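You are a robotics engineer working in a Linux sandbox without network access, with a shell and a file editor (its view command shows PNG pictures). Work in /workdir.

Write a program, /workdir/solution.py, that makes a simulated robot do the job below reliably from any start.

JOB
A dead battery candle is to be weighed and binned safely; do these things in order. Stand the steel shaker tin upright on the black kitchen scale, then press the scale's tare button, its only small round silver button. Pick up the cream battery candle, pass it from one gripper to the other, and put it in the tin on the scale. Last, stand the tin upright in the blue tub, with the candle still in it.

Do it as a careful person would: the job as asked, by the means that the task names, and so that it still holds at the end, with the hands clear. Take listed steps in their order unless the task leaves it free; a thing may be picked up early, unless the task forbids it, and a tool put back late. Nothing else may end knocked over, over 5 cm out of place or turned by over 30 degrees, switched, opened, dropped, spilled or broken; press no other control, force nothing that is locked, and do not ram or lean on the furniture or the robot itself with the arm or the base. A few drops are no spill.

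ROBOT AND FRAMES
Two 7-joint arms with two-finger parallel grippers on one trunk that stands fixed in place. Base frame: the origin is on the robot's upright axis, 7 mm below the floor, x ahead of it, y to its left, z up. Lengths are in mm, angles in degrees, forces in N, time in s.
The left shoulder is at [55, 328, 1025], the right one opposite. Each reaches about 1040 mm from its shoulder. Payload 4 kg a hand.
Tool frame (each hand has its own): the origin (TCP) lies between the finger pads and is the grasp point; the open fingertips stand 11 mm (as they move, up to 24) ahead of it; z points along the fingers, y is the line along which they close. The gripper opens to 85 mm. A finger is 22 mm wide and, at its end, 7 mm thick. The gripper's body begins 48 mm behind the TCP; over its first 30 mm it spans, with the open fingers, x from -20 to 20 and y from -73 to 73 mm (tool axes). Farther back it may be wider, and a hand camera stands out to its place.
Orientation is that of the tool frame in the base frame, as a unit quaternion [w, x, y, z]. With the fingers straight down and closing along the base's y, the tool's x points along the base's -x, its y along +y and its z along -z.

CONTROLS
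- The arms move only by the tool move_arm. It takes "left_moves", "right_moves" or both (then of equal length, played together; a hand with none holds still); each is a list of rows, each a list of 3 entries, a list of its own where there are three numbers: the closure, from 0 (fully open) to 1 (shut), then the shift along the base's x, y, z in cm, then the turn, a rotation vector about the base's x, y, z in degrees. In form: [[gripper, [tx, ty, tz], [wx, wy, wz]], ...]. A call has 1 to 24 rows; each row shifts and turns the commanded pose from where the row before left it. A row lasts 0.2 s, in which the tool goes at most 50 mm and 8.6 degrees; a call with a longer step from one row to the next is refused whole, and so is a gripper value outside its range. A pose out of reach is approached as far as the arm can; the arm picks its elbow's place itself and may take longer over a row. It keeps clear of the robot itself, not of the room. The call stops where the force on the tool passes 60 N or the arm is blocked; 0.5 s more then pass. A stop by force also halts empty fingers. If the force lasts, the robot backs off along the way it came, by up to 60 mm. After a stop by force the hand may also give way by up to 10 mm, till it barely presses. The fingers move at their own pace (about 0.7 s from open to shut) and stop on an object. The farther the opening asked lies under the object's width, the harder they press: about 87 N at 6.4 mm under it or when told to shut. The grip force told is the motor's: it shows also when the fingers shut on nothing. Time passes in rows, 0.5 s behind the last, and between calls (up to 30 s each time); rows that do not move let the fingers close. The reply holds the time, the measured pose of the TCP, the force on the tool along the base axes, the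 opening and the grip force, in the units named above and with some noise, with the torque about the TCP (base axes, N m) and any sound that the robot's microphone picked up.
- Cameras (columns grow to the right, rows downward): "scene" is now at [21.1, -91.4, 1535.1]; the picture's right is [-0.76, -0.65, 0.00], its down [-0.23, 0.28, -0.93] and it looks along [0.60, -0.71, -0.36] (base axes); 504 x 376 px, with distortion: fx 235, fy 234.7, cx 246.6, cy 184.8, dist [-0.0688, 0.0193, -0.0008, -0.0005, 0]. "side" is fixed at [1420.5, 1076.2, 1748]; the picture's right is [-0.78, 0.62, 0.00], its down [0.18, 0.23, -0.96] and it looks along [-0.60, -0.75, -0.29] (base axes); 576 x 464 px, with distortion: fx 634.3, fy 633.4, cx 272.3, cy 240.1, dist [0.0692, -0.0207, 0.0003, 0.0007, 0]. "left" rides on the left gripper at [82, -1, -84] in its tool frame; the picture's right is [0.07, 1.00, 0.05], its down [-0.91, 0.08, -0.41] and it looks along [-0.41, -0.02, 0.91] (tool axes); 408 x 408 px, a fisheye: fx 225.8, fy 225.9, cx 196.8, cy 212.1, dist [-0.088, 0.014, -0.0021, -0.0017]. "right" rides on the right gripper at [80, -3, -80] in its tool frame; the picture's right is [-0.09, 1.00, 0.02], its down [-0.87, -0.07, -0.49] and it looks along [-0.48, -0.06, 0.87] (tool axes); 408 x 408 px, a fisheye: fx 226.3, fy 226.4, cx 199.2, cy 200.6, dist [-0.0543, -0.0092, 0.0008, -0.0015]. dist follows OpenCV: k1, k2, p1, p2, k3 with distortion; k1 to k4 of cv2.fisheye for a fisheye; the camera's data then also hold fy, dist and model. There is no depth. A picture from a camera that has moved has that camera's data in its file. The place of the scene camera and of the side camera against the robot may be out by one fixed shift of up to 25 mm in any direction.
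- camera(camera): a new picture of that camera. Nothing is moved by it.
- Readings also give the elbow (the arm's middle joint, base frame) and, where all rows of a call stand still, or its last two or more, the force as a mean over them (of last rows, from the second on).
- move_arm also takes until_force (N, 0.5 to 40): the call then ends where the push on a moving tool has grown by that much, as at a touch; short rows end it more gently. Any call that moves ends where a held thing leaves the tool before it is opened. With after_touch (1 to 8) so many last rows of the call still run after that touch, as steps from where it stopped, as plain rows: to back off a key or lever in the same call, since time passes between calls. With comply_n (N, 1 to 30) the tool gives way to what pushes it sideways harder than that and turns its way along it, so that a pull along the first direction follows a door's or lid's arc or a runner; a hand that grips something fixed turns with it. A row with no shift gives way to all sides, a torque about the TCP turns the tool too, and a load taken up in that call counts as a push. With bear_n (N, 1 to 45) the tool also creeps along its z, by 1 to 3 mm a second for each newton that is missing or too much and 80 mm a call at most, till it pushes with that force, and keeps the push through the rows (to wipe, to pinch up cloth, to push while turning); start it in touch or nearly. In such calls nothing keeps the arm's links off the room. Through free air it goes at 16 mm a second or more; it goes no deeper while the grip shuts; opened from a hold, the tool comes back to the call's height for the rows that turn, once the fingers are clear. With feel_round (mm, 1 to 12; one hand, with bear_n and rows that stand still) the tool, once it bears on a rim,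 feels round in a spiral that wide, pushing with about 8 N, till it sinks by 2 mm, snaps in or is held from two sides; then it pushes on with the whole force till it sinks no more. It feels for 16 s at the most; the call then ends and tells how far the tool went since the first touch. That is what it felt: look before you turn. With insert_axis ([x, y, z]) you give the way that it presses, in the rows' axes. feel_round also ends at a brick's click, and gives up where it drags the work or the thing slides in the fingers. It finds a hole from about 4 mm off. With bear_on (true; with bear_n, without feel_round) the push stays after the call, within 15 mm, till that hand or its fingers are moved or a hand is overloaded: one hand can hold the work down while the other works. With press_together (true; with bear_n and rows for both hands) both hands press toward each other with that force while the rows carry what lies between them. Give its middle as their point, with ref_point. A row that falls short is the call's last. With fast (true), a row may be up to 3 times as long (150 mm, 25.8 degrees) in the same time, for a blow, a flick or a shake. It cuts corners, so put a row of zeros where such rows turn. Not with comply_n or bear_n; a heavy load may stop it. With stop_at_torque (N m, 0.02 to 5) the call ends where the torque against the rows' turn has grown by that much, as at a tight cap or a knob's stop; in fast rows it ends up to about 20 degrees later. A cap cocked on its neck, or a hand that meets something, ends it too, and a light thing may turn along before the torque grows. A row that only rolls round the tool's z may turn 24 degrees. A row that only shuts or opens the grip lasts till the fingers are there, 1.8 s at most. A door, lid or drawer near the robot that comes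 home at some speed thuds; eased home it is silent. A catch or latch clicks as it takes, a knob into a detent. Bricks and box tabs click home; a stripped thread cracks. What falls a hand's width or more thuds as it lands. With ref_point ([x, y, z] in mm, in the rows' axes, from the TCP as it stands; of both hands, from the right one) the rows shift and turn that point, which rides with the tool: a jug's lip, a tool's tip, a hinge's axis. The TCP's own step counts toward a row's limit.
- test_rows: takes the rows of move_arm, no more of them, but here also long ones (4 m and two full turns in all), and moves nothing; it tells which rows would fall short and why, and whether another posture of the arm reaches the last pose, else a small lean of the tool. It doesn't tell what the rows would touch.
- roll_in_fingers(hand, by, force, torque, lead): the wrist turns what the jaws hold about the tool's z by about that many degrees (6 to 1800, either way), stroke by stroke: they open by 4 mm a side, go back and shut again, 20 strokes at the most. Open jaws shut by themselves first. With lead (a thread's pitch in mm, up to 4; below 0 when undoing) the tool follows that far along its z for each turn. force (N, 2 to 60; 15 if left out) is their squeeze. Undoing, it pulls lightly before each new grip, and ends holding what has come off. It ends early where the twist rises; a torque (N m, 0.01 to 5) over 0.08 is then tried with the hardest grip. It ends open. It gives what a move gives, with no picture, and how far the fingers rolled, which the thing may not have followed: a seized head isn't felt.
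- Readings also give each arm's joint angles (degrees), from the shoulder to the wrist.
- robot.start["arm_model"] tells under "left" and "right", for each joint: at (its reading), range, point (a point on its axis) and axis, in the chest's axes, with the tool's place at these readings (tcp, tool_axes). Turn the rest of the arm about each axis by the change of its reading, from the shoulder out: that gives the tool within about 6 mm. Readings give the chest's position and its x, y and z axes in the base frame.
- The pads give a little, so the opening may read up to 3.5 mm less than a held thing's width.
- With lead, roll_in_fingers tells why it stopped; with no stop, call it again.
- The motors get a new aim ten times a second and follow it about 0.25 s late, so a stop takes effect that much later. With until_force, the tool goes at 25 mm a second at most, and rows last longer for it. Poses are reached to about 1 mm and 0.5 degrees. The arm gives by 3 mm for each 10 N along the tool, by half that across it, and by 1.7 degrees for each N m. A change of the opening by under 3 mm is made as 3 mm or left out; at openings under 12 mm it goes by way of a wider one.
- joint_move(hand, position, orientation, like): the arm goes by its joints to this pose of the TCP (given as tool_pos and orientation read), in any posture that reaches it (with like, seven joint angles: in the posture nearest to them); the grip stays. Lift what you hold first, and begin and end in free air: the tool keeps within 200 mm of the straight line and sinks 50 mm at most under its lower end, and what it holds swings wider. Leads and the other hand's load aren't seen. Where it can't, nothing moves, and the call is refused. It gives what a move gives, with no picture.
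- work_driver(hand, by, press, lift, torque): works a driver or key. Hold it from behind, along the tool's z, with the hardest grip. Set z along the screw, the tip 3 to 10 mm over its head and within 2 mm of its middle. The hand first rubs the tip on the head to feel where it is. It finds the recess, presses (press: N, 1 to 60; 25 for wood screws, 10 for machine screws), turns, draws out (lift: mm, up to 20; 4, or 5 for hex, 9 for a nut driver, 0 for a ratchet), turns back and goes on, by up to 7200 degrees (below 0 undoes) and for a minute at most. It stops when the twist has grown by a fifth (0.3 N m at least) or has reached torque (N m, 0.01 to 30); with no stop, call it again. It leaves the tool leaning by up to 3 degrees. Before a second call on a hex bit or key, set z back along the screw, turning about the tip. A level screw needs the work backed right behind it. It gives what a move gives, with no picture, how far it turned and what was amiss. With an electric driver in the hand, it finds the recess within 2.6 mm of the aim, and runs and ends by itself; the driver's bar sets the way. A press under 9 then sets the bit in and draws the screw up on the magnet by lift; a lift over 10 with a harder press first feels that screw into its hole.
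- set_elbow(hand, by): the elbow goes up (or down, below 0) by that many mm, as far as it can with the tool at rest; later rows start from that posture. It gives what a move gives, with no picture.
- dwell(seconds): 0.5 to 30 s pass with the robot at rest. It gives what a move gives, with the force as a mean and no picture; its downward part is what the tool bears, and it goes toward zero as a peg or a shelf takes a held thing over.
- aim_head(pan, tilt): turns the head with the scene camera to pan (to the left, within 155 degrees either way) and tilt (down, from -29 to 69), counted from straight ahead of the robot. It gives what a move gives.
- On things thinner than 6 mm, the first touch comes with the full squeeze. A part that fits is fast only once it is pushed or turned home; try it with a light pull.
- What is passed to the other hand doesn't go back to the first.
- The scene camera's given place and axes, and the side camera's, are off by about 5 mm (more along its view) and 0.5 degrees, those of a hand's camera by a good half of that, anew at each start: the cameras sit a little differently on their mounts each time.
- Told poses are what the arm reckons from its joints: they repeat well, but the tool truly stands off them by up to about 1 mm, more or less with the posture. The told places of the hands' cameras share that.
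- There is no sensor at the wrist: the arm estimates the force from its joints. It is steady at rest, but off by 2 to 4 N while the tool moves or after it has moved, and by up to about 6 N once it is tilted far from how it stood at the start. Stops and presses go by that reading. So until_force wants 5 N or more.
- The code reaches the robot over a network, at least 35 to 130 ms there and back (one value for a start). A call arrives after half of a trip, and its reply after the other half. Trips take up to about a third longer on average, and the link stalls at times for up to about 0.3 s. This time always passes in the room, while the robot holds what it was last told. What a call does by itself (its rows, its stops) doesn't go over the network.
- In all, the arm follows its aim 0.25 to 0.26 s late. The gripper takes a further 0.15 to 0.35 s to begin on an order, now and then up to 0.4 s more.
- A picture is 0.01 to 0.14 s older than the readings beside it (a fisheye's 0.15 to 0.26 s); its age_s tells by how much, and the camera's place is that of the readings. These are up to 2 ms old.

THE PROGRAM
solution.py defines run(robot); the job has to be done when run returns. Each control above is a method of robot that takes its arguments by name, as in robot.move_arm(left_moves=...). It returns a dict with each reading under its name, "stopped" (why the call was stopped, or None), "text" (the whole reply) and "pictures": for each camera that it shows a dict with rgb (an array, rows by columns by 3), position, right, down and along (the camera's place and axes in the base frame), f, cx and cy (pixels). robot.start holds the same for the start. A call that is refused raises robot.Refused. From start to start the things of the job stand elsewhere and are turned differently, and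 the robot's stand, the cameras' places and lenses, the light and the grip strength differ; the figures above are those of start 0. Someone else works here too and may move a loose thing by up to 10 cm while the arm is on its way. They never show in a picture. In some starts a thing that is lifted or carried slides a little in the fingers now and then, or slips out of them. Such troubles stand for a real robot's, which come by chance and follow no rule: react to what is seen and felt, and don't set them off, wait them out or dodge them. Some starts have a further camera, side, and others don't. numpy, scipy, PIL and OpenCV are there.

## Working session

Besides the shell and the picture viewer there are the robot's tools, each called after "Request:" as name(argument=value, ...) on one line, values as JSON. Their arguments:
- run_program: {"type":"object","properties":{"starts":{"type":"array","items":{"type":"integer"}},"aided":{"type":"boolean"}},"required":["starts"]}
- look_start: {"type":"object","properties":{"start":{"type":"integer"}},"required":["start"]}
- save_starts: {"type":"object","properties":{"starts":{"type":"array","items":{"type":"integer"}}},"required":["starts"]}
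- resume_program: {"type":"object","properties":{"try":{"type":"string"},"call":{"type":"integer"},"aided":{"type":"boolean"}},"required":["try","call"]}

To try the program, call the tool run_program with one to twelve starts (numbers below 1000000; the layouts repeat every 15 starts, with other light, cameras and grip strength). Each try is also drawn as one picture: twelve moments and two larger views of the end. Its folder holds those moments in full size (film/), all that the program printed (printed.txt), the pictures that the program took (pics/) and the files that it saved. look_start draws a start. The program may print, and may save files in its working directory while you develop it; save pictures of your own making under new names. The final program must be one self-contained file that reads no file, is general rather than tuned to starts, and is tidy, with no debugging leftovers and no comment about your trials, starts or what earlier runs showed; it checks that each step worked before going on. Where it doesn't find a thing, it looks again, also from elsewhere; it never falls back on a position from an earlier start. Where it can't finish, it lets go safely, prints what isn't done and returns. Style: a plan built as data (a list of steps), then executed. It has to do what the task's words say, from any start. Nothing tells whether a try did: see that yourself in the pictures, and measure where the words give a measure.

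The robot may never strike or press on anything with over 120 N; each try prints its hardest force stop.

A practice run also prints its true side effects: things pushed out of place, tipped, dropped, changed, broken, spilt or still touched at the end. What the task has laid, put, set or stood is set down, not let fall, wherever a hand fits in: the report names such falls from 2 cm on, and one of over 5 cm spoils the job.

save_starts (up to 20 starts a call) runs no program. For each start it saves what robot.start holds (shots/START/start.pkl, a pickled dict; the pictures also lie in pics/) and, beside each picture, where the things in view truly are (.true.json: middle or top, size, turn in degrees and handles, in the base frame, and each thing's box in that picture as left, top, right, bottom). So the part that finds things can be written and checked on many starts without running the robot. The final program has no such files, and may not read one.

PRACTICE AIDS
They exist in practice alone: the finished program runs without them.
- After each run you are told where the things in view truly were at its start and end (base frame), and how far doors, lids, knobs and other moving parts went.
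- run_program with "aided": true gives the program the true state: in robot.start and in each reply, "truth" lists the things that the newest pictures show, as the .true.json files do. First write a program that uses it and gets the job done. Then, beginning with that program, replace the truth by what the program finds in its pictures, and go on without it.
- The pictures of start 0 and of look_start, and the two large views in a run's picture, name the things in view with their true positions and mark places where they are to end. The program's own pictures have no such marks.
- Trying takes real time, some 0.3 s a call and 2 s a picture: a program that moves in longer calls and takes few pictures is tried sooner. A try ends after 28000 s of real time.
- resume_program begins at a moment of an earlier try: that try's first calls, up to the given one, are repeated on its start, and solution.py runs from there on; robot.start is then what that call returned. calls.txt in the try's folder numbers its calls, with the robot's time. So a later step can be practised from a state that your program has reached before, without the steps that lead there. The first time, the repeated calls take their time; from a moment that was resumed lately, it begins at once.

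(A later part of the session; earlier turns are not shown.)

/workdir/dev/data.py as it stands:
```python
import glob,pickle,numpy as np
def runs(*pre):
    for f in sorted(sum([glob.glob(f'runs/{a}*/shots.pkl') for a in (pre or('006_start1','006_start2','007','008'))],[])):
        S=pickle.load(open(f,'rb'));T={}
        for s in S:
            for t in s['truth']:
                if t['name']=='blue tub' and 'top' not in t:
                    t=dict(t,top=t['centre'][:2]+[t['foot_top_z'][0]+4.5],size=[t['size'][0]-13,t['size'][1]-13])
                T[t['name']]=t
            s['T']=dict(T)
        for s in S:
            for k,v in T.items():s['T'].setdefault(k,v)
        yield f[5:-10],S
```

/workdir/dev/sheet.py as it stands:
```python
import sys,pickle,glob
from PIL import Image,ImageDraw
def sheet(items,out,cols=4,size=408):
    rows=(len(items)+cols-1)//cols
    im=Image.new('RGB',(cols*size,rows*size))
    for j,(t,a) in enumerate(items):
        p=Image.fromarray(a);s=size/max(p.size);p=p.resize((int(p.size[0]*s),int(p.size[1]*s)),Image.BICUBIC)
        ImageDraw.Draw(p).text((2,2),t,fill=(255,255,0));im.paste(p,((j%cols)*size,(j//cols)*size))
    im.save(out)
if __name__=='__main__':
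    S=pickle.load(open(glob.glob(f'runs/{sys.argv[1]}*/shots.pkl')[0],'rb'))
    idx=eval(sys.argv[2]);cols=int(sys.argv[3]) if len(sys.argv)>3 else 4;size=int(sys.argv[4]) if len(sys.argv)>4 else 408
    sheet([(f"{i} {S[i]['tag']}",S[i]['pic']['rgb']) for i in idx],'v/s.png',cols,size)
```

View /workdir/v/s.png

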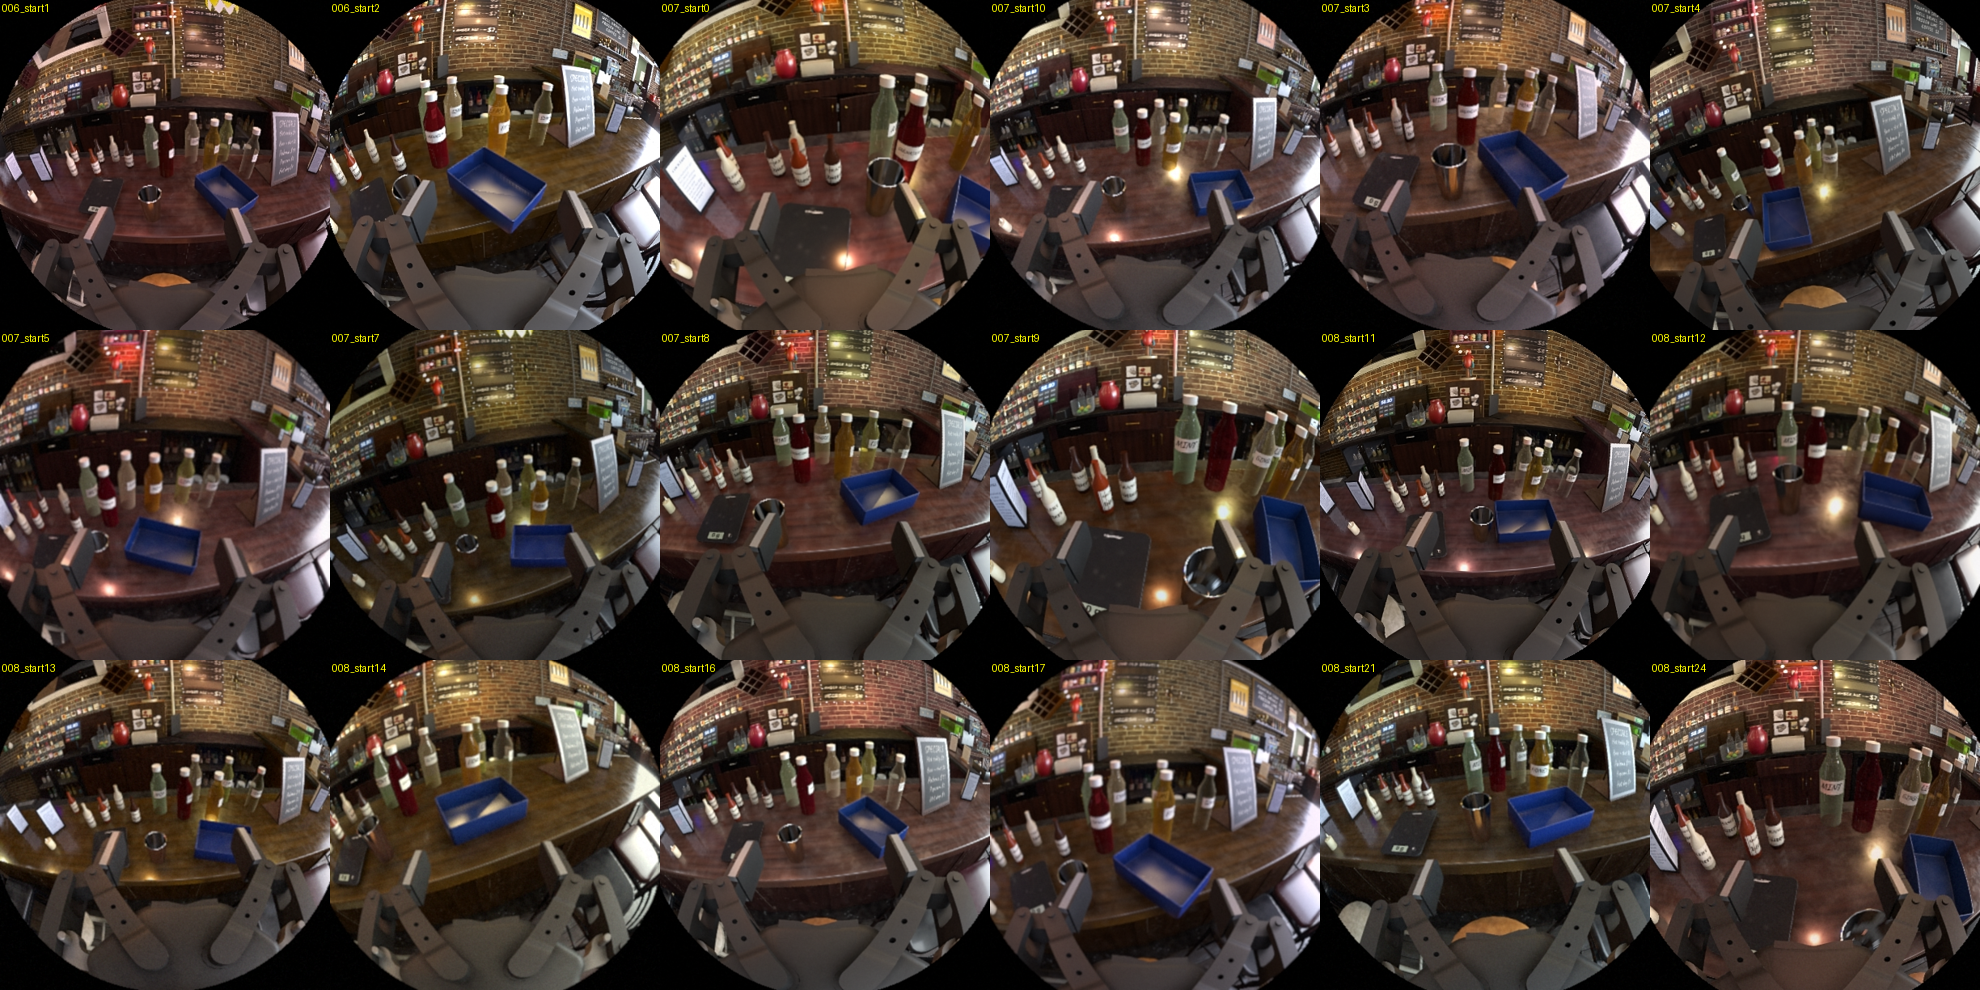

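```bash
cd /workdir; cat > dev/p1_view.py <<'E'
"""Weigh a dead battery candle in a shaker tin and stand the tin in the blue tub.

Things are found by fitting simple shape models to several pictures at once. The job itself is the
list PLAN at the end of this file; every step looks before it acts and checks its own result.
Lengths are in mm, angles in degrees and forces in N, all in the base frame unless said otherwise.
"""
from functools import cached_property

import cv2
import numpy as np
from scipy.spatial.transform import Rotation

UP = np.array([0.0, 0.0, 1.0])


# ------------------------------------------------------------------------------------- geometry

def heading(yaw):
    """Level unit vector(s) at the given yaw."""
    angle = np.radians(yaw)
    return np.stack([np.cos(angle), np.sin(angle), 0 * angle], -1)


def yaw_of(vector):
    return np.degrees(np.arctan2(vector[..., 1], vector[..., 0]))


def level_distance(a, b):
    return float(np.hypot(a[0] - b[0], a[1] - b[1]))


def grid(*axes):
    """Every combination of the given values, one to a row."""
    return np.stack(np.meshgrid(*axes, indexing="ij"), -1).reshape(-1, len(axes)).astype(float)


def tool_axes(yaw, pitch):
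    """Tool frame with the fingers heading along yaw, dipped by pitch, and the camera on top."""
    dip = np.radians(pitch)
    z = heading(yaw) * np.cos(dip) - UP * np.sin(dip)
    y = heading(yaw - 90)
    return np.column_stack([np.cross(y, z), y, z])


def climb(score, start, spread, rounds=10, samples=120):
    """Maximise a batched score by sampling from a shrinking cloud; gives the best row and its score."""
    random = np.random.default_rng(0)
    best = np.array(start, float)
    middle, covariance = best, np.diag(np.square(spread, dtype=float))
    for _ in range(rounds):
        trials = random.multivariate_normal(middle, covariance, samples)
        trials[0], trials[1] = best, middle
        scores = score(trials)
        elite = trials[np.argsort(-scores)[:samples // 8]]
        covariance = 0.25 * covariance + 0.75 * (elite - middle).T @ (elite - middle) / len(elite)
        best, middle = elite[0], elite.mean(0)
    return best, float(scores.max())


def peaks(score, trials, count, apart=30):
    """The best rows of trials whose places lie apart from each other."""
    scores = np.concatenate([score(part) for part in np.array_split(trials, len(trials) // 4000 + 1)])
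    found = []
    while len(found) < count and np.isfinite(scores.max()):
        found.append(trials[scores.argmax()])
        scores[np.linalg.norm(trials[:, :2] - found[-1][:2], axis=1) < apart] = -np.inf
    return found


def evidence(values, unit):
    """Mean vote of probes, each between -1 and 1; hidden probes (NaN) don't vote."""
    return np.nan_to_num(values / (np.abs(values) + unit)).mean(-1)


# ------------------------------------------------------------------------------------- pictures

class View:
    """A picture with its camera. Its maps can be probed at points in space; hidden parts give NaN."""

    def __init__(self, picture, shift=0.0, blockers=()):
        self.picture = picture
        self.eye = np.array(picture["position"], float) + shift
        self.axes = np.array([picture[name] for name in ("right", "down", "along")], float)
        rgb = cv2.GaussianBlur(np.asarray(picture["rgb"], np.float32), (0, 0), 0.7)
        self.log = np.log(rgb + 12)
        hidden = np.zeros(rgb.shape[:2], np.uint8)
        if picture["model"] == "fisheye":
            rows, columns = np.indices(hidden.shape)
            radius = np.hypot(columns - picture["cx"], rows - picture["cy"])
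            hidden[radius > np.percentile(radius[rgb.mean(2) > 25], 99.9) - 5] = 1
        for points in blockers:
            ahead = points[(points - self.eye) @ self.axes[2] > 0.2 * np.linalg.norm(points - self.eye, axis=1)]
            if len(ahead) > 2:
                outline = np.clip(self.project(ahead), -2000, 2000).round().astype(np.int32)
                cv2.fillConvexPoly(hidden, cv2.convexHull(outline), 1)
        self.veil = np.where(hidden, np.nan, 0).astype(np.float32)

    def project(self, points):
        picture, k = self.picture, [float(value) for value in self.picture["dist"]]
        local = ((points - self.eye).reshape(-1, 3) @ self.axes.T).astype(np.float32)
        x, y, z = local.T.reshape(3, *points.shape[:-1])
        if picture["model"] == "fisheye":
            radius = np.sqrt(x * x + y * y) + 1e-6
            angle = np.arctan2(radius, z)
            square = angle * angle
            gain = angle * (1 + square * (k[0] + square * (k[1] + square * (k[2] + square * k[3])))) / radius
            u, v = x * gain, y * gain
        else:
            z = np.maximum(z, 0.4 * np.sqrt(x * x + y * y) + 1e-6)
            x, y = x / z, y / z
            square = x * x + y * y
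            gain = 1 + square * (k[0] + square * (k[1] + square * k[4]))
            u = x * gain + 2 * k[2] * x * y + k[3] * (square + 2 * x * x)
            v = y * gain + 2 * k[3] * x * y + k[2] * (square + 2 * y * y)
        return np.stack([u * picture["f"] + picture["cx"], v * picture["fy"] + picture["cy"]], -1)

    @cached_property
    def light(self):
        return self.log.mean(2) + self.veil

    @cached_property
    def warmth(self):
        return cv2.GaussianBlur(self.log[..., 0] - self.log[..., 2], (0, 0), 1.0) + self.veil

    @cached_property
    def blue(self):
        excess = self.log[..., 2] - self.log[..., :2].max(2)
        return np.clip((excess - 0.2) / 0.15, -1, 1) + self.veil

    @cached_property
    def grain(self):
        """Direction (as a doubled angle) and clearness of the edges and lines at each pixel."""
        du = cv2.Sobel(self.log, cv2.CV_32F, 1, 0, scale=1 / 8)
        dv = cv2.Sobel(self.log, cv2.CV_32F, 0, 1, scale=1 / 8)
        uu, vv, uv = (cv2.GaussianBlur(p.mean(2), (0, 0), 1.2) for p in (du * du, dv * dv, du * dv))
        strength = np.sqrt(uu + vv) + 1e-6
        return np.dstack([uu - vv, 2 * uv]) / (strength * (strength + 0.05) + self.veil)[..., None]

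    @staticmethod
    def read(image, pixels):
        flat = pixels.reshape(-1, 2).astype(np.float32)
        padded = np.pad(flat, ((0, -len(flat) % 1024), (0, 0))).reshape(-1, 1024, 2)
        values = cv2.remap(image, padded, None, cv2.INTER_LINEAR, borderValue=(np.nan,) * 4)
        return values.reshape(-1, *image.shape[2:])[:len(flat)].reshape(pixels.shape[:-1] + image.shape[2:])

    def at(self, image, points):
        return self.read(image, self.project(points))

    def shows(self, points):
        """The share of the points that is in plain view."""
        return np.isfinite(self.at(self.veil, points)).mean(-1)

    def trace(self, points, tangents):
        """Pixels of an outline, and unit normals toward the left of its direction of travel."""
        pixels = self.project(points)
        along = self.project(points + tangents) - pixels
        along /= np.hypot(along[..., :1], along[..., 1:]) + 1e-6
        return pixels, np.stack([along[..., 1], -along[..., 0]], -1)

    def contrast(self, image, points, tangents, gap):
        """Inside minus outside across an outline that runs anticlockwise as the camera sees it."""
        pixels, inward = self.trace(points, tangents)
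        return self.read(image, pixels + gap * inward) - self.read(image, pixels - gap * inward)

    def follows(self, points, tangents):
        """How well edges or lines of any colour follow an outline, from -1 to 1."""
        pixels, normal = self.trace(points, tangents)
        grain, u, v = self.read(self.grain, pixels), normal[..., 0], normal[..., 1]
        return np.nan_to_num(grain[..., 0] * (u * u - v * v) + grain[..., 1] * 2 * u * v).mean(-1)


LINK_HOLES = np.array([[17.7, side * y, z] for side in (-1, 1) for y, z in ((30.25, -56.6), (24.5, -63.35))])


def mount_error(picture, position, axes):
    """How far a hand's camera sits off its told place (tool axes), from the holes in the open fingers."""
    view = View(picture)
    light = cv2.GaussianBlur(view.log.mean(2), (0, 0), 1.0)
    ring = cv2.circle(np.zeros((13, 13), np.uint8), (6, 6), 6, 1)
    pits = cv2.erode(light, ring) - light

    def score(shifts):
        return evidence(view.at(pits, position + (LINK_HOLES - shifts[:, None]) @ axes.T), 0.3)

    span = np.arange(-7, 7.1, 0.5)
    shift, quality = climb(score, peaks(score, grid(span, span, 1.5 * span), 1)[0], [0.3] * 3, rounds=5)
    return shift if quality > 0.3 else None


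def gripper_parts(opening):
    """Convex clouds of points (tool axes) that together cover the gripper."""
    tip = np.sqrt(57.5 ** 2 - (opening / 2 - 5.5) ** 2) - 33
    half, steps = opening / 2, np.linspace(0, 1, 5)
    parts = [grid([-38, 38], -38 + 76 * steps, [-61, -100])]
    for side in (-1, 1):
        pad = grid([-12, 12], [half - 1.5, half + 12], tip - 42 * steps)
        links = np.vstack([grid([-15, 20], half + 1 + 33 * steps, [tip - 37]),
                           grid([-15, 20], 5 + 70 * steps, [-80, -100])])
        parts += [pad * [1, side, 1], links * [1, side, 1]]
    return parts
E
cat > dev/tv.py <<'E'
import sys,os,pickle,time;sys.path.insert(0,'dev')
from data import runs
from sheet import sheet
for f in('p1_view','p2_things'):
    if os.path.exists(f'dev/{f}.py'):exec(compile(open(f'dev/{f}.py').read(),f'dev/{f}.py','exec'))
np.set_printoptions(precision=2,suppress=True,linewidth=170)
def pose(s,h): return np.array(s['read'][h+'_tool_pos']),Rotation.from_quat(s['read'][h+'_orientation'],scalar_first=True).as_matrix()
try:CAL=pickle.load(open('/tmp/cal3.pkl','rb'))
except Exception:CAL={}
def load(*pre):
    for n,S in runs(*pre):
        for h in('left','right'):
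            if (n,h) not in CAL:
                s=next(s for s in S if s['cam']==h);CAL[n,h]=mount_error(s['pic'],*pose(s,h));pickle.dump(CAL,open('/tmp/cal3.pkl','wb'))
        for s in S:s['run']=n
        yield n,S
def V(s):
    if 'V' not in s:
        h=s['cam']
        if h in('left','right'):
            p,R=pose(s,h);s['V']=View(s['pic'],R@CAL[s['run'],h],[p+q@R.T for q in gripper_parts(s['read'][h+'_opening'])])
        else:s['V']=View(s['pic'])
    return s['V']
def sel(S,*tags,cam=None): return [s for s in S if s['tag'] in tags and cam in(None,s['cam'])]
def true(s,k):
    T=s['T'];sc=T['kitchen scale'];size=sc['size'][1]/220
    if k=='scale':return np.array([*sc['centre'][:2],sc['foot_top_z'][0],size,sc['yaw']])
    if k=='tub':t=T['blue tub'];return np.array([*t['top'][:2],sc['foot_top_z'][0],size,t['yaw']])
    t=T[{'tin':'small shaker tin','candle':'battery candle'}[k]];return np.array([*t['centre'][:2],t['foot_top_z'][0],size,0])
def draw(v,pts=(),gam=.7,crop=None,z=2):
    im=(255*(v.picture['rgb']/255.)**gam).astype(np.uint8);im[np.isnan(v.veil),1]=110
    im=cv2.resize(im,None,fx=z,fy=z,interpolation=cv2.INTER_CUBIC)
    for P,c in zip(pts,((0,255,0),(255,0,255),(0,255,255),(255,255,0))):
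        for u in v.project(np.array(P,float).reshape(-1,3)):cv2.circle(im,tuple(int(a) for a in np.clip((u+.5)*z,-9,9999)),1,c,-1)
    if crop is not None:
        P,r=crop;u=v.project(np.array([P],float))[0];r=int(r*v.picture['f']/np.linalg.norm(P-v.eye)*z)
        im=cv2.getRectSubPix(im,(2*r,2*r),tuple(float(a) for a in np.clip(u*z,0,np.array(im.shape[1::-1])-1)))
    return im
E
cat > dev/t1.py <<'E'
from tv import *
old=pickle.load(open('/tmp/cal.pkl','rb'));D=[];it=[]
for n,S in load():
    for h in('left','right'):D.append(CAL[n,h]-old[n,h][:3])
    s=sel(S,'scale near')[0];v=V(s);x=true(s,'scale');R=np.c_[heading(x[4]),heading(x[4]+90),UP]*x[3]
    def col(P):c=np.median(v.at(v.log,x[:3]+np.array(P)@R.T).reshape(-1,3),0);return np.array([c.mean(),c[0]-c[1],c[1]-c[2]])
    o=[col(grid([-50,0,50],[-40,0,50],18)),col(grid([-25,-20,20,25],[-93,-79],18)),col(grid([-100,100],[-80,0,80],0))]
    s=sel(S,'candle side')[0];v=V(s);x=true(s,'candle');R=np.eye(3);o+=[col(grid([-8,8],[-8,8],[0,10])),col(grid([-12,12],[-12,12],[55]))]
    s=sel(S,'sweep',cam='right')[0];v=V(s);x=true(s,'tub');o+=[col(grid([-50,0,50],[-50,0,50],[70]))]
    print(n[9:],*o)
    if len(it)<4:it+=[(n,draw(V(s))) for s in sel(S,'scale near','candle gripped' if it else 'button shut')]
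print(np.mean(D,0),np.std(D,0),np.abs(D).max(0));sheet(it,'v/s.png',4,408)
E
cd /workdir; PYTHONPATH=dev python dev/t1.py
```

```text
Traceback (most recent call last):
  File "/workdir/dev/t1.py", line 1, in <module>
    from tv import *
  File "/workdir/dev/tv.py", line 5, in <module>
    if os.path.exists(f'dev/{f}.py'):exec(compile(open(f'dev/{f}.py').read(),f'dev/{f}.py','exec'))
                                     ~~~~^^^^^^^^^^^^^^^^^^^^^^^^^^^^^^^^^^^^^^^^^^^^^^^^^^^^^^^^^^
  File "dev/p1_view.py", line 9, in <module>
    import cv2
ModuleNotFoundError: No module named 'cv2'
```

View /workdir/v/s.png

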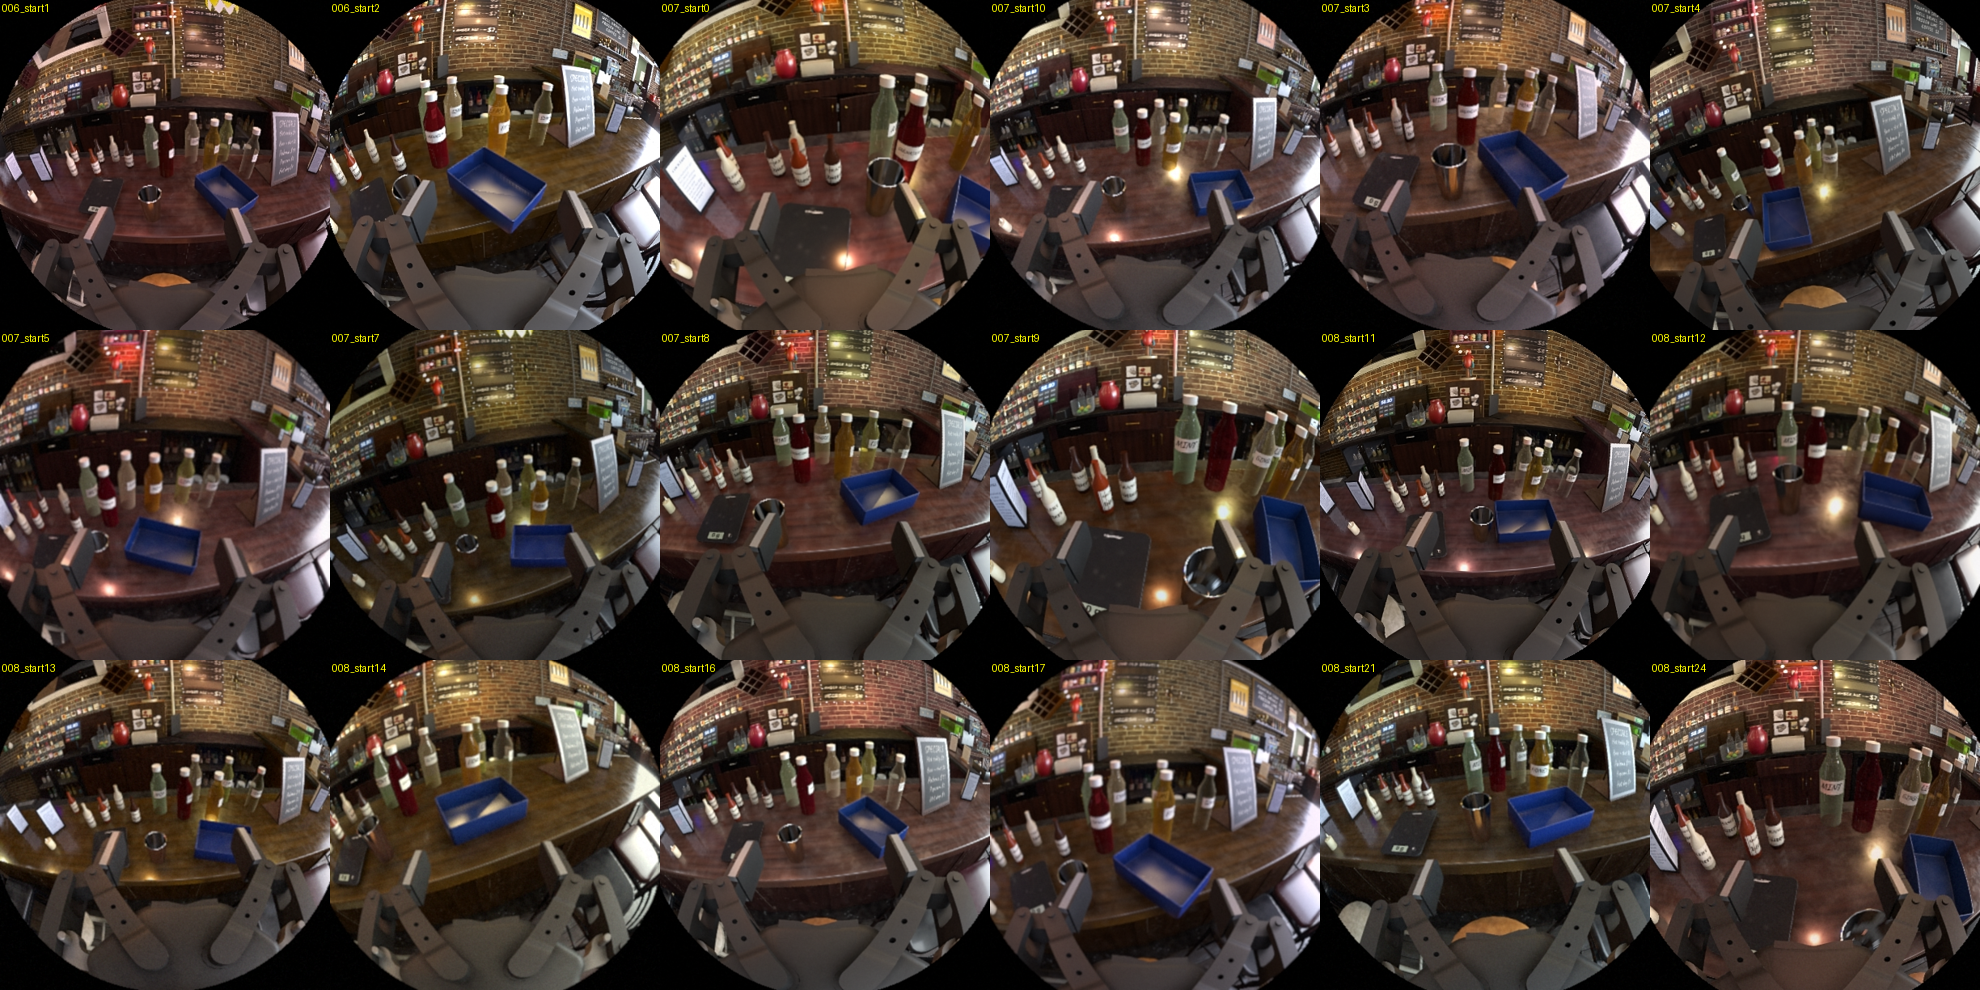

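```bash
cd /workdir; python dev/t1.py
```

```text
1 [ 3.65  0.2  -0.01] [4.92 0.15 0.09] [3.78 0.52 0.07] [5.48 0.06 0.12] [5.47 0.07 0.17] [ 3.88 -0.09 -0.58]
2 [ 3.88  0.12 -0.01] [5.2  0.12 0.15] [3.91 0.29 0.54] [4.96 0.13 0.15] [5.25 0.12 0.19] [ 3.97 -0.26 -0.66]
0 [3.77 0.1  0.03] [5.03 0.02 0.16] [4.   0.52 0.15] [ 5.35 -0.04  0.14] [5.38 0.03 0.19] [ 4.01 -0.07 -0.64]
10 [ 3.79  0.09 -0.01] [5.06 0.04 0.1 ] [4.12 0.37 0.1 ] [5.17 0.09 0.16] [4.85 0.2  0.2 ] [ 4.05 -0.23 -0.58]
3 [ 3.84  0.18 -0.01] [5.09 0.12 0.1 ] [4.12 0.33 0.15] [5.24 0.02 0.16] [5.42 0.03 0.21] [ 3.98 -0.1  -0.6 ]
4 [3.69 0.13 0.04] [5.03 0.03 0.15] [3.75 0.34 0.31] [4.78 0.06 0.15] [4.77 0.16 0.27] [ 3.91 -0.43 -0.53]
5 [ 3.73  0.19 -0.03] [5.   0.07 0.1 ] [4.   0.38 0.04] [5.01 0.06 0.17] [4.78 0.18 0.2 ] [ 3.98 -0.02 -0.54]
7 [3.72 0.1  0.01] [5.03 0.05 0.18] [3.83 0.24 0.32] [ 4.88 -0.01  0.15] [4.72 0.06 0.18] [ 4.31 -0.07 -0.02]
8 [3.73 0.09 0.06] [ 4.93 -0.    0.19] [3.98 0.49 0.19] [5.53 0.04 0.09] [5.55 0.   0.1 ] [ 3.97 -0.45 -0.61]
9 [ 3.99  0.09 -0.01] [ 5.19 -0.02  0.11] [4.06 0.3  0.31] [ 5.32 -0.01  0.11] [5.3  0.03 0.14] [ 4.04 -0.19 -0.54]
11 [3.82 0.11 0.03] [5.18 0.1  0.15] [4.13 0.34 0.01] [5.26 0.02 0.15] [5.2  0.09 0.17] [ 4.   -0.18 -0.7 ]
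12 [3.71 0.12 0.04] [5.11 0.12 0.17] [4.07 0.36 0.06] [5.02 0.11 0.09] [5.25 0.14 0.18] [ 3.77 -0.21 -0.59]
13 [3.8  0.13 0.05] [5.11 0.08 0.16] [3.88 0.34 0.59] [5.08 0.09 0.2 ] [5.11 0.14 0.24] [ 4.23 -0.06 -0.36]
14 [3.73 0.11 0.08] [5.   0.03 0.22] [3.95 0.26 0.4 ] [5.12 0.06 0.13] [5.37 0.09 0.18] [ 3.82 -0.34 -0.61]
16 [3.86 0.11 0.01] [5.08 0.04 0.13] [4.16 0.32 0.12] [5.39 0.   0.06] [5.44 0.05 0.09] [ 3.94 -0.28 -0.57]
17 [ 3.88  0.11 -0.01] [5.19 0.13 0.1 ] [3.95 0.33 0.34] [5.03 0.07 0.12] [5.28 0.08 0.15] [ 3.96 -0.15 -0.68]
21 [ 3.76  0.06 -0.  ] [ 5.01 -0.04  0.13] [3.84 0.2  0.25] [5.33 0.07 0.08] [5.29 0.13 0.17] [ 4.07 -0.54 -0.63]
24 [3.75 0.15 0.04] [4.93 0.07 0.14] [3.95 0.31 0.11] [5.28 0.08 0.13] [5.25 0.1  0.13] [ 4.12 -0.03 -0.43]
[ 0.53  0.23 -0.07] [0.08 0.22 0.2 ] [0.7  0.55 0.53]
```

```bash
cd /workdir; cat > dev/t2.py <<'E'
from tv import *
O=[];it=[]
for n,S in load():
    s=sel(S,'scale near')[0];v=V(s);x=true(s,'scale');R=np.c_[heading(x[4]),heading(x[4]+90),UP]*x[3]
    P=grid(np.arange(125,-125,-.4),np.arange(-125,125,.4),18)[:,[1,0,2]];O.append(v.at(v.log+v.veil[...,None],x[:3]+P@R.T).reshape(625,625,3))
    if n in('007_start3',):
        s=sel(S,'tub')[0];x=true(s,'tub');R=np.c_[heading(x[4]),heading(x[4]+90),UP]*x[3]
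        it.append((n,draw(V(s),[x[:3]+grid([-80,0,80],[-120,0,120],[0,70])@R.T],crop=(x[:3]+UP*30,170),z=3)))
        s=sel(S,'tin near')[0];x=true(s,'tin');a=heading(np.arange(0,360,20.))
        it.append((n,draw(V(s),[x[:3]+x[3]*(a*39+UP*130),x[:3]+x[3]*a*28],crop=(x[:3]+UP*70,100),z=3)))
        s=sel(S,'candle near2')[0];x=true(s,'candle')
        it.append((n,draw(V(s),[x[:3]+x[3]*(a*21+UP*55),x[:3]+x[3]*a*21],gam=1.3,crop=(x[:3]+UP*40,55),z=4)))
        it+=[(n,draw(V(s))) for s in sel(S,'candle gripped','tin near')]
m=np.exp(np.nanmedian(O,0))-12;m=(255*np.clip(m/255,0,1)**.5).astype(np.uint8)
for a in range(-120,121,10):
    k=int((a+125)/.4);m[k,:(12 if a%50==0 else 5)]=255;m[-(12 if a%50==0 else 5):,k]=255
sheet([('',m)]+it,'v/s.png',3,625)
L=np.nanmedian(O,0).mean(2);n,lab,st,ce=cv2.connectedComponentsWithStats((L>4.35).astype(np.uint8))
for s in st[1:]:
    if s[4]>30:print('x',s[0]*.4-125,(s[0]+s[2])*.4-125,'y',125-s[1]*.4,125-(s[1]+s[3])*.4)
E
python dev/t2.py
```

```text
x -25.39999999999999 18.599999999999994 y 95.8 85.4
x 39.400000000000006 74.60000000000002 y -62.60000000000002 -93.0
x -33.0 30.600000000000023 y -71.80000000000001 -99.4
x 79.0 89.0 y -74.20000000000002 -100.60000000000002
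```

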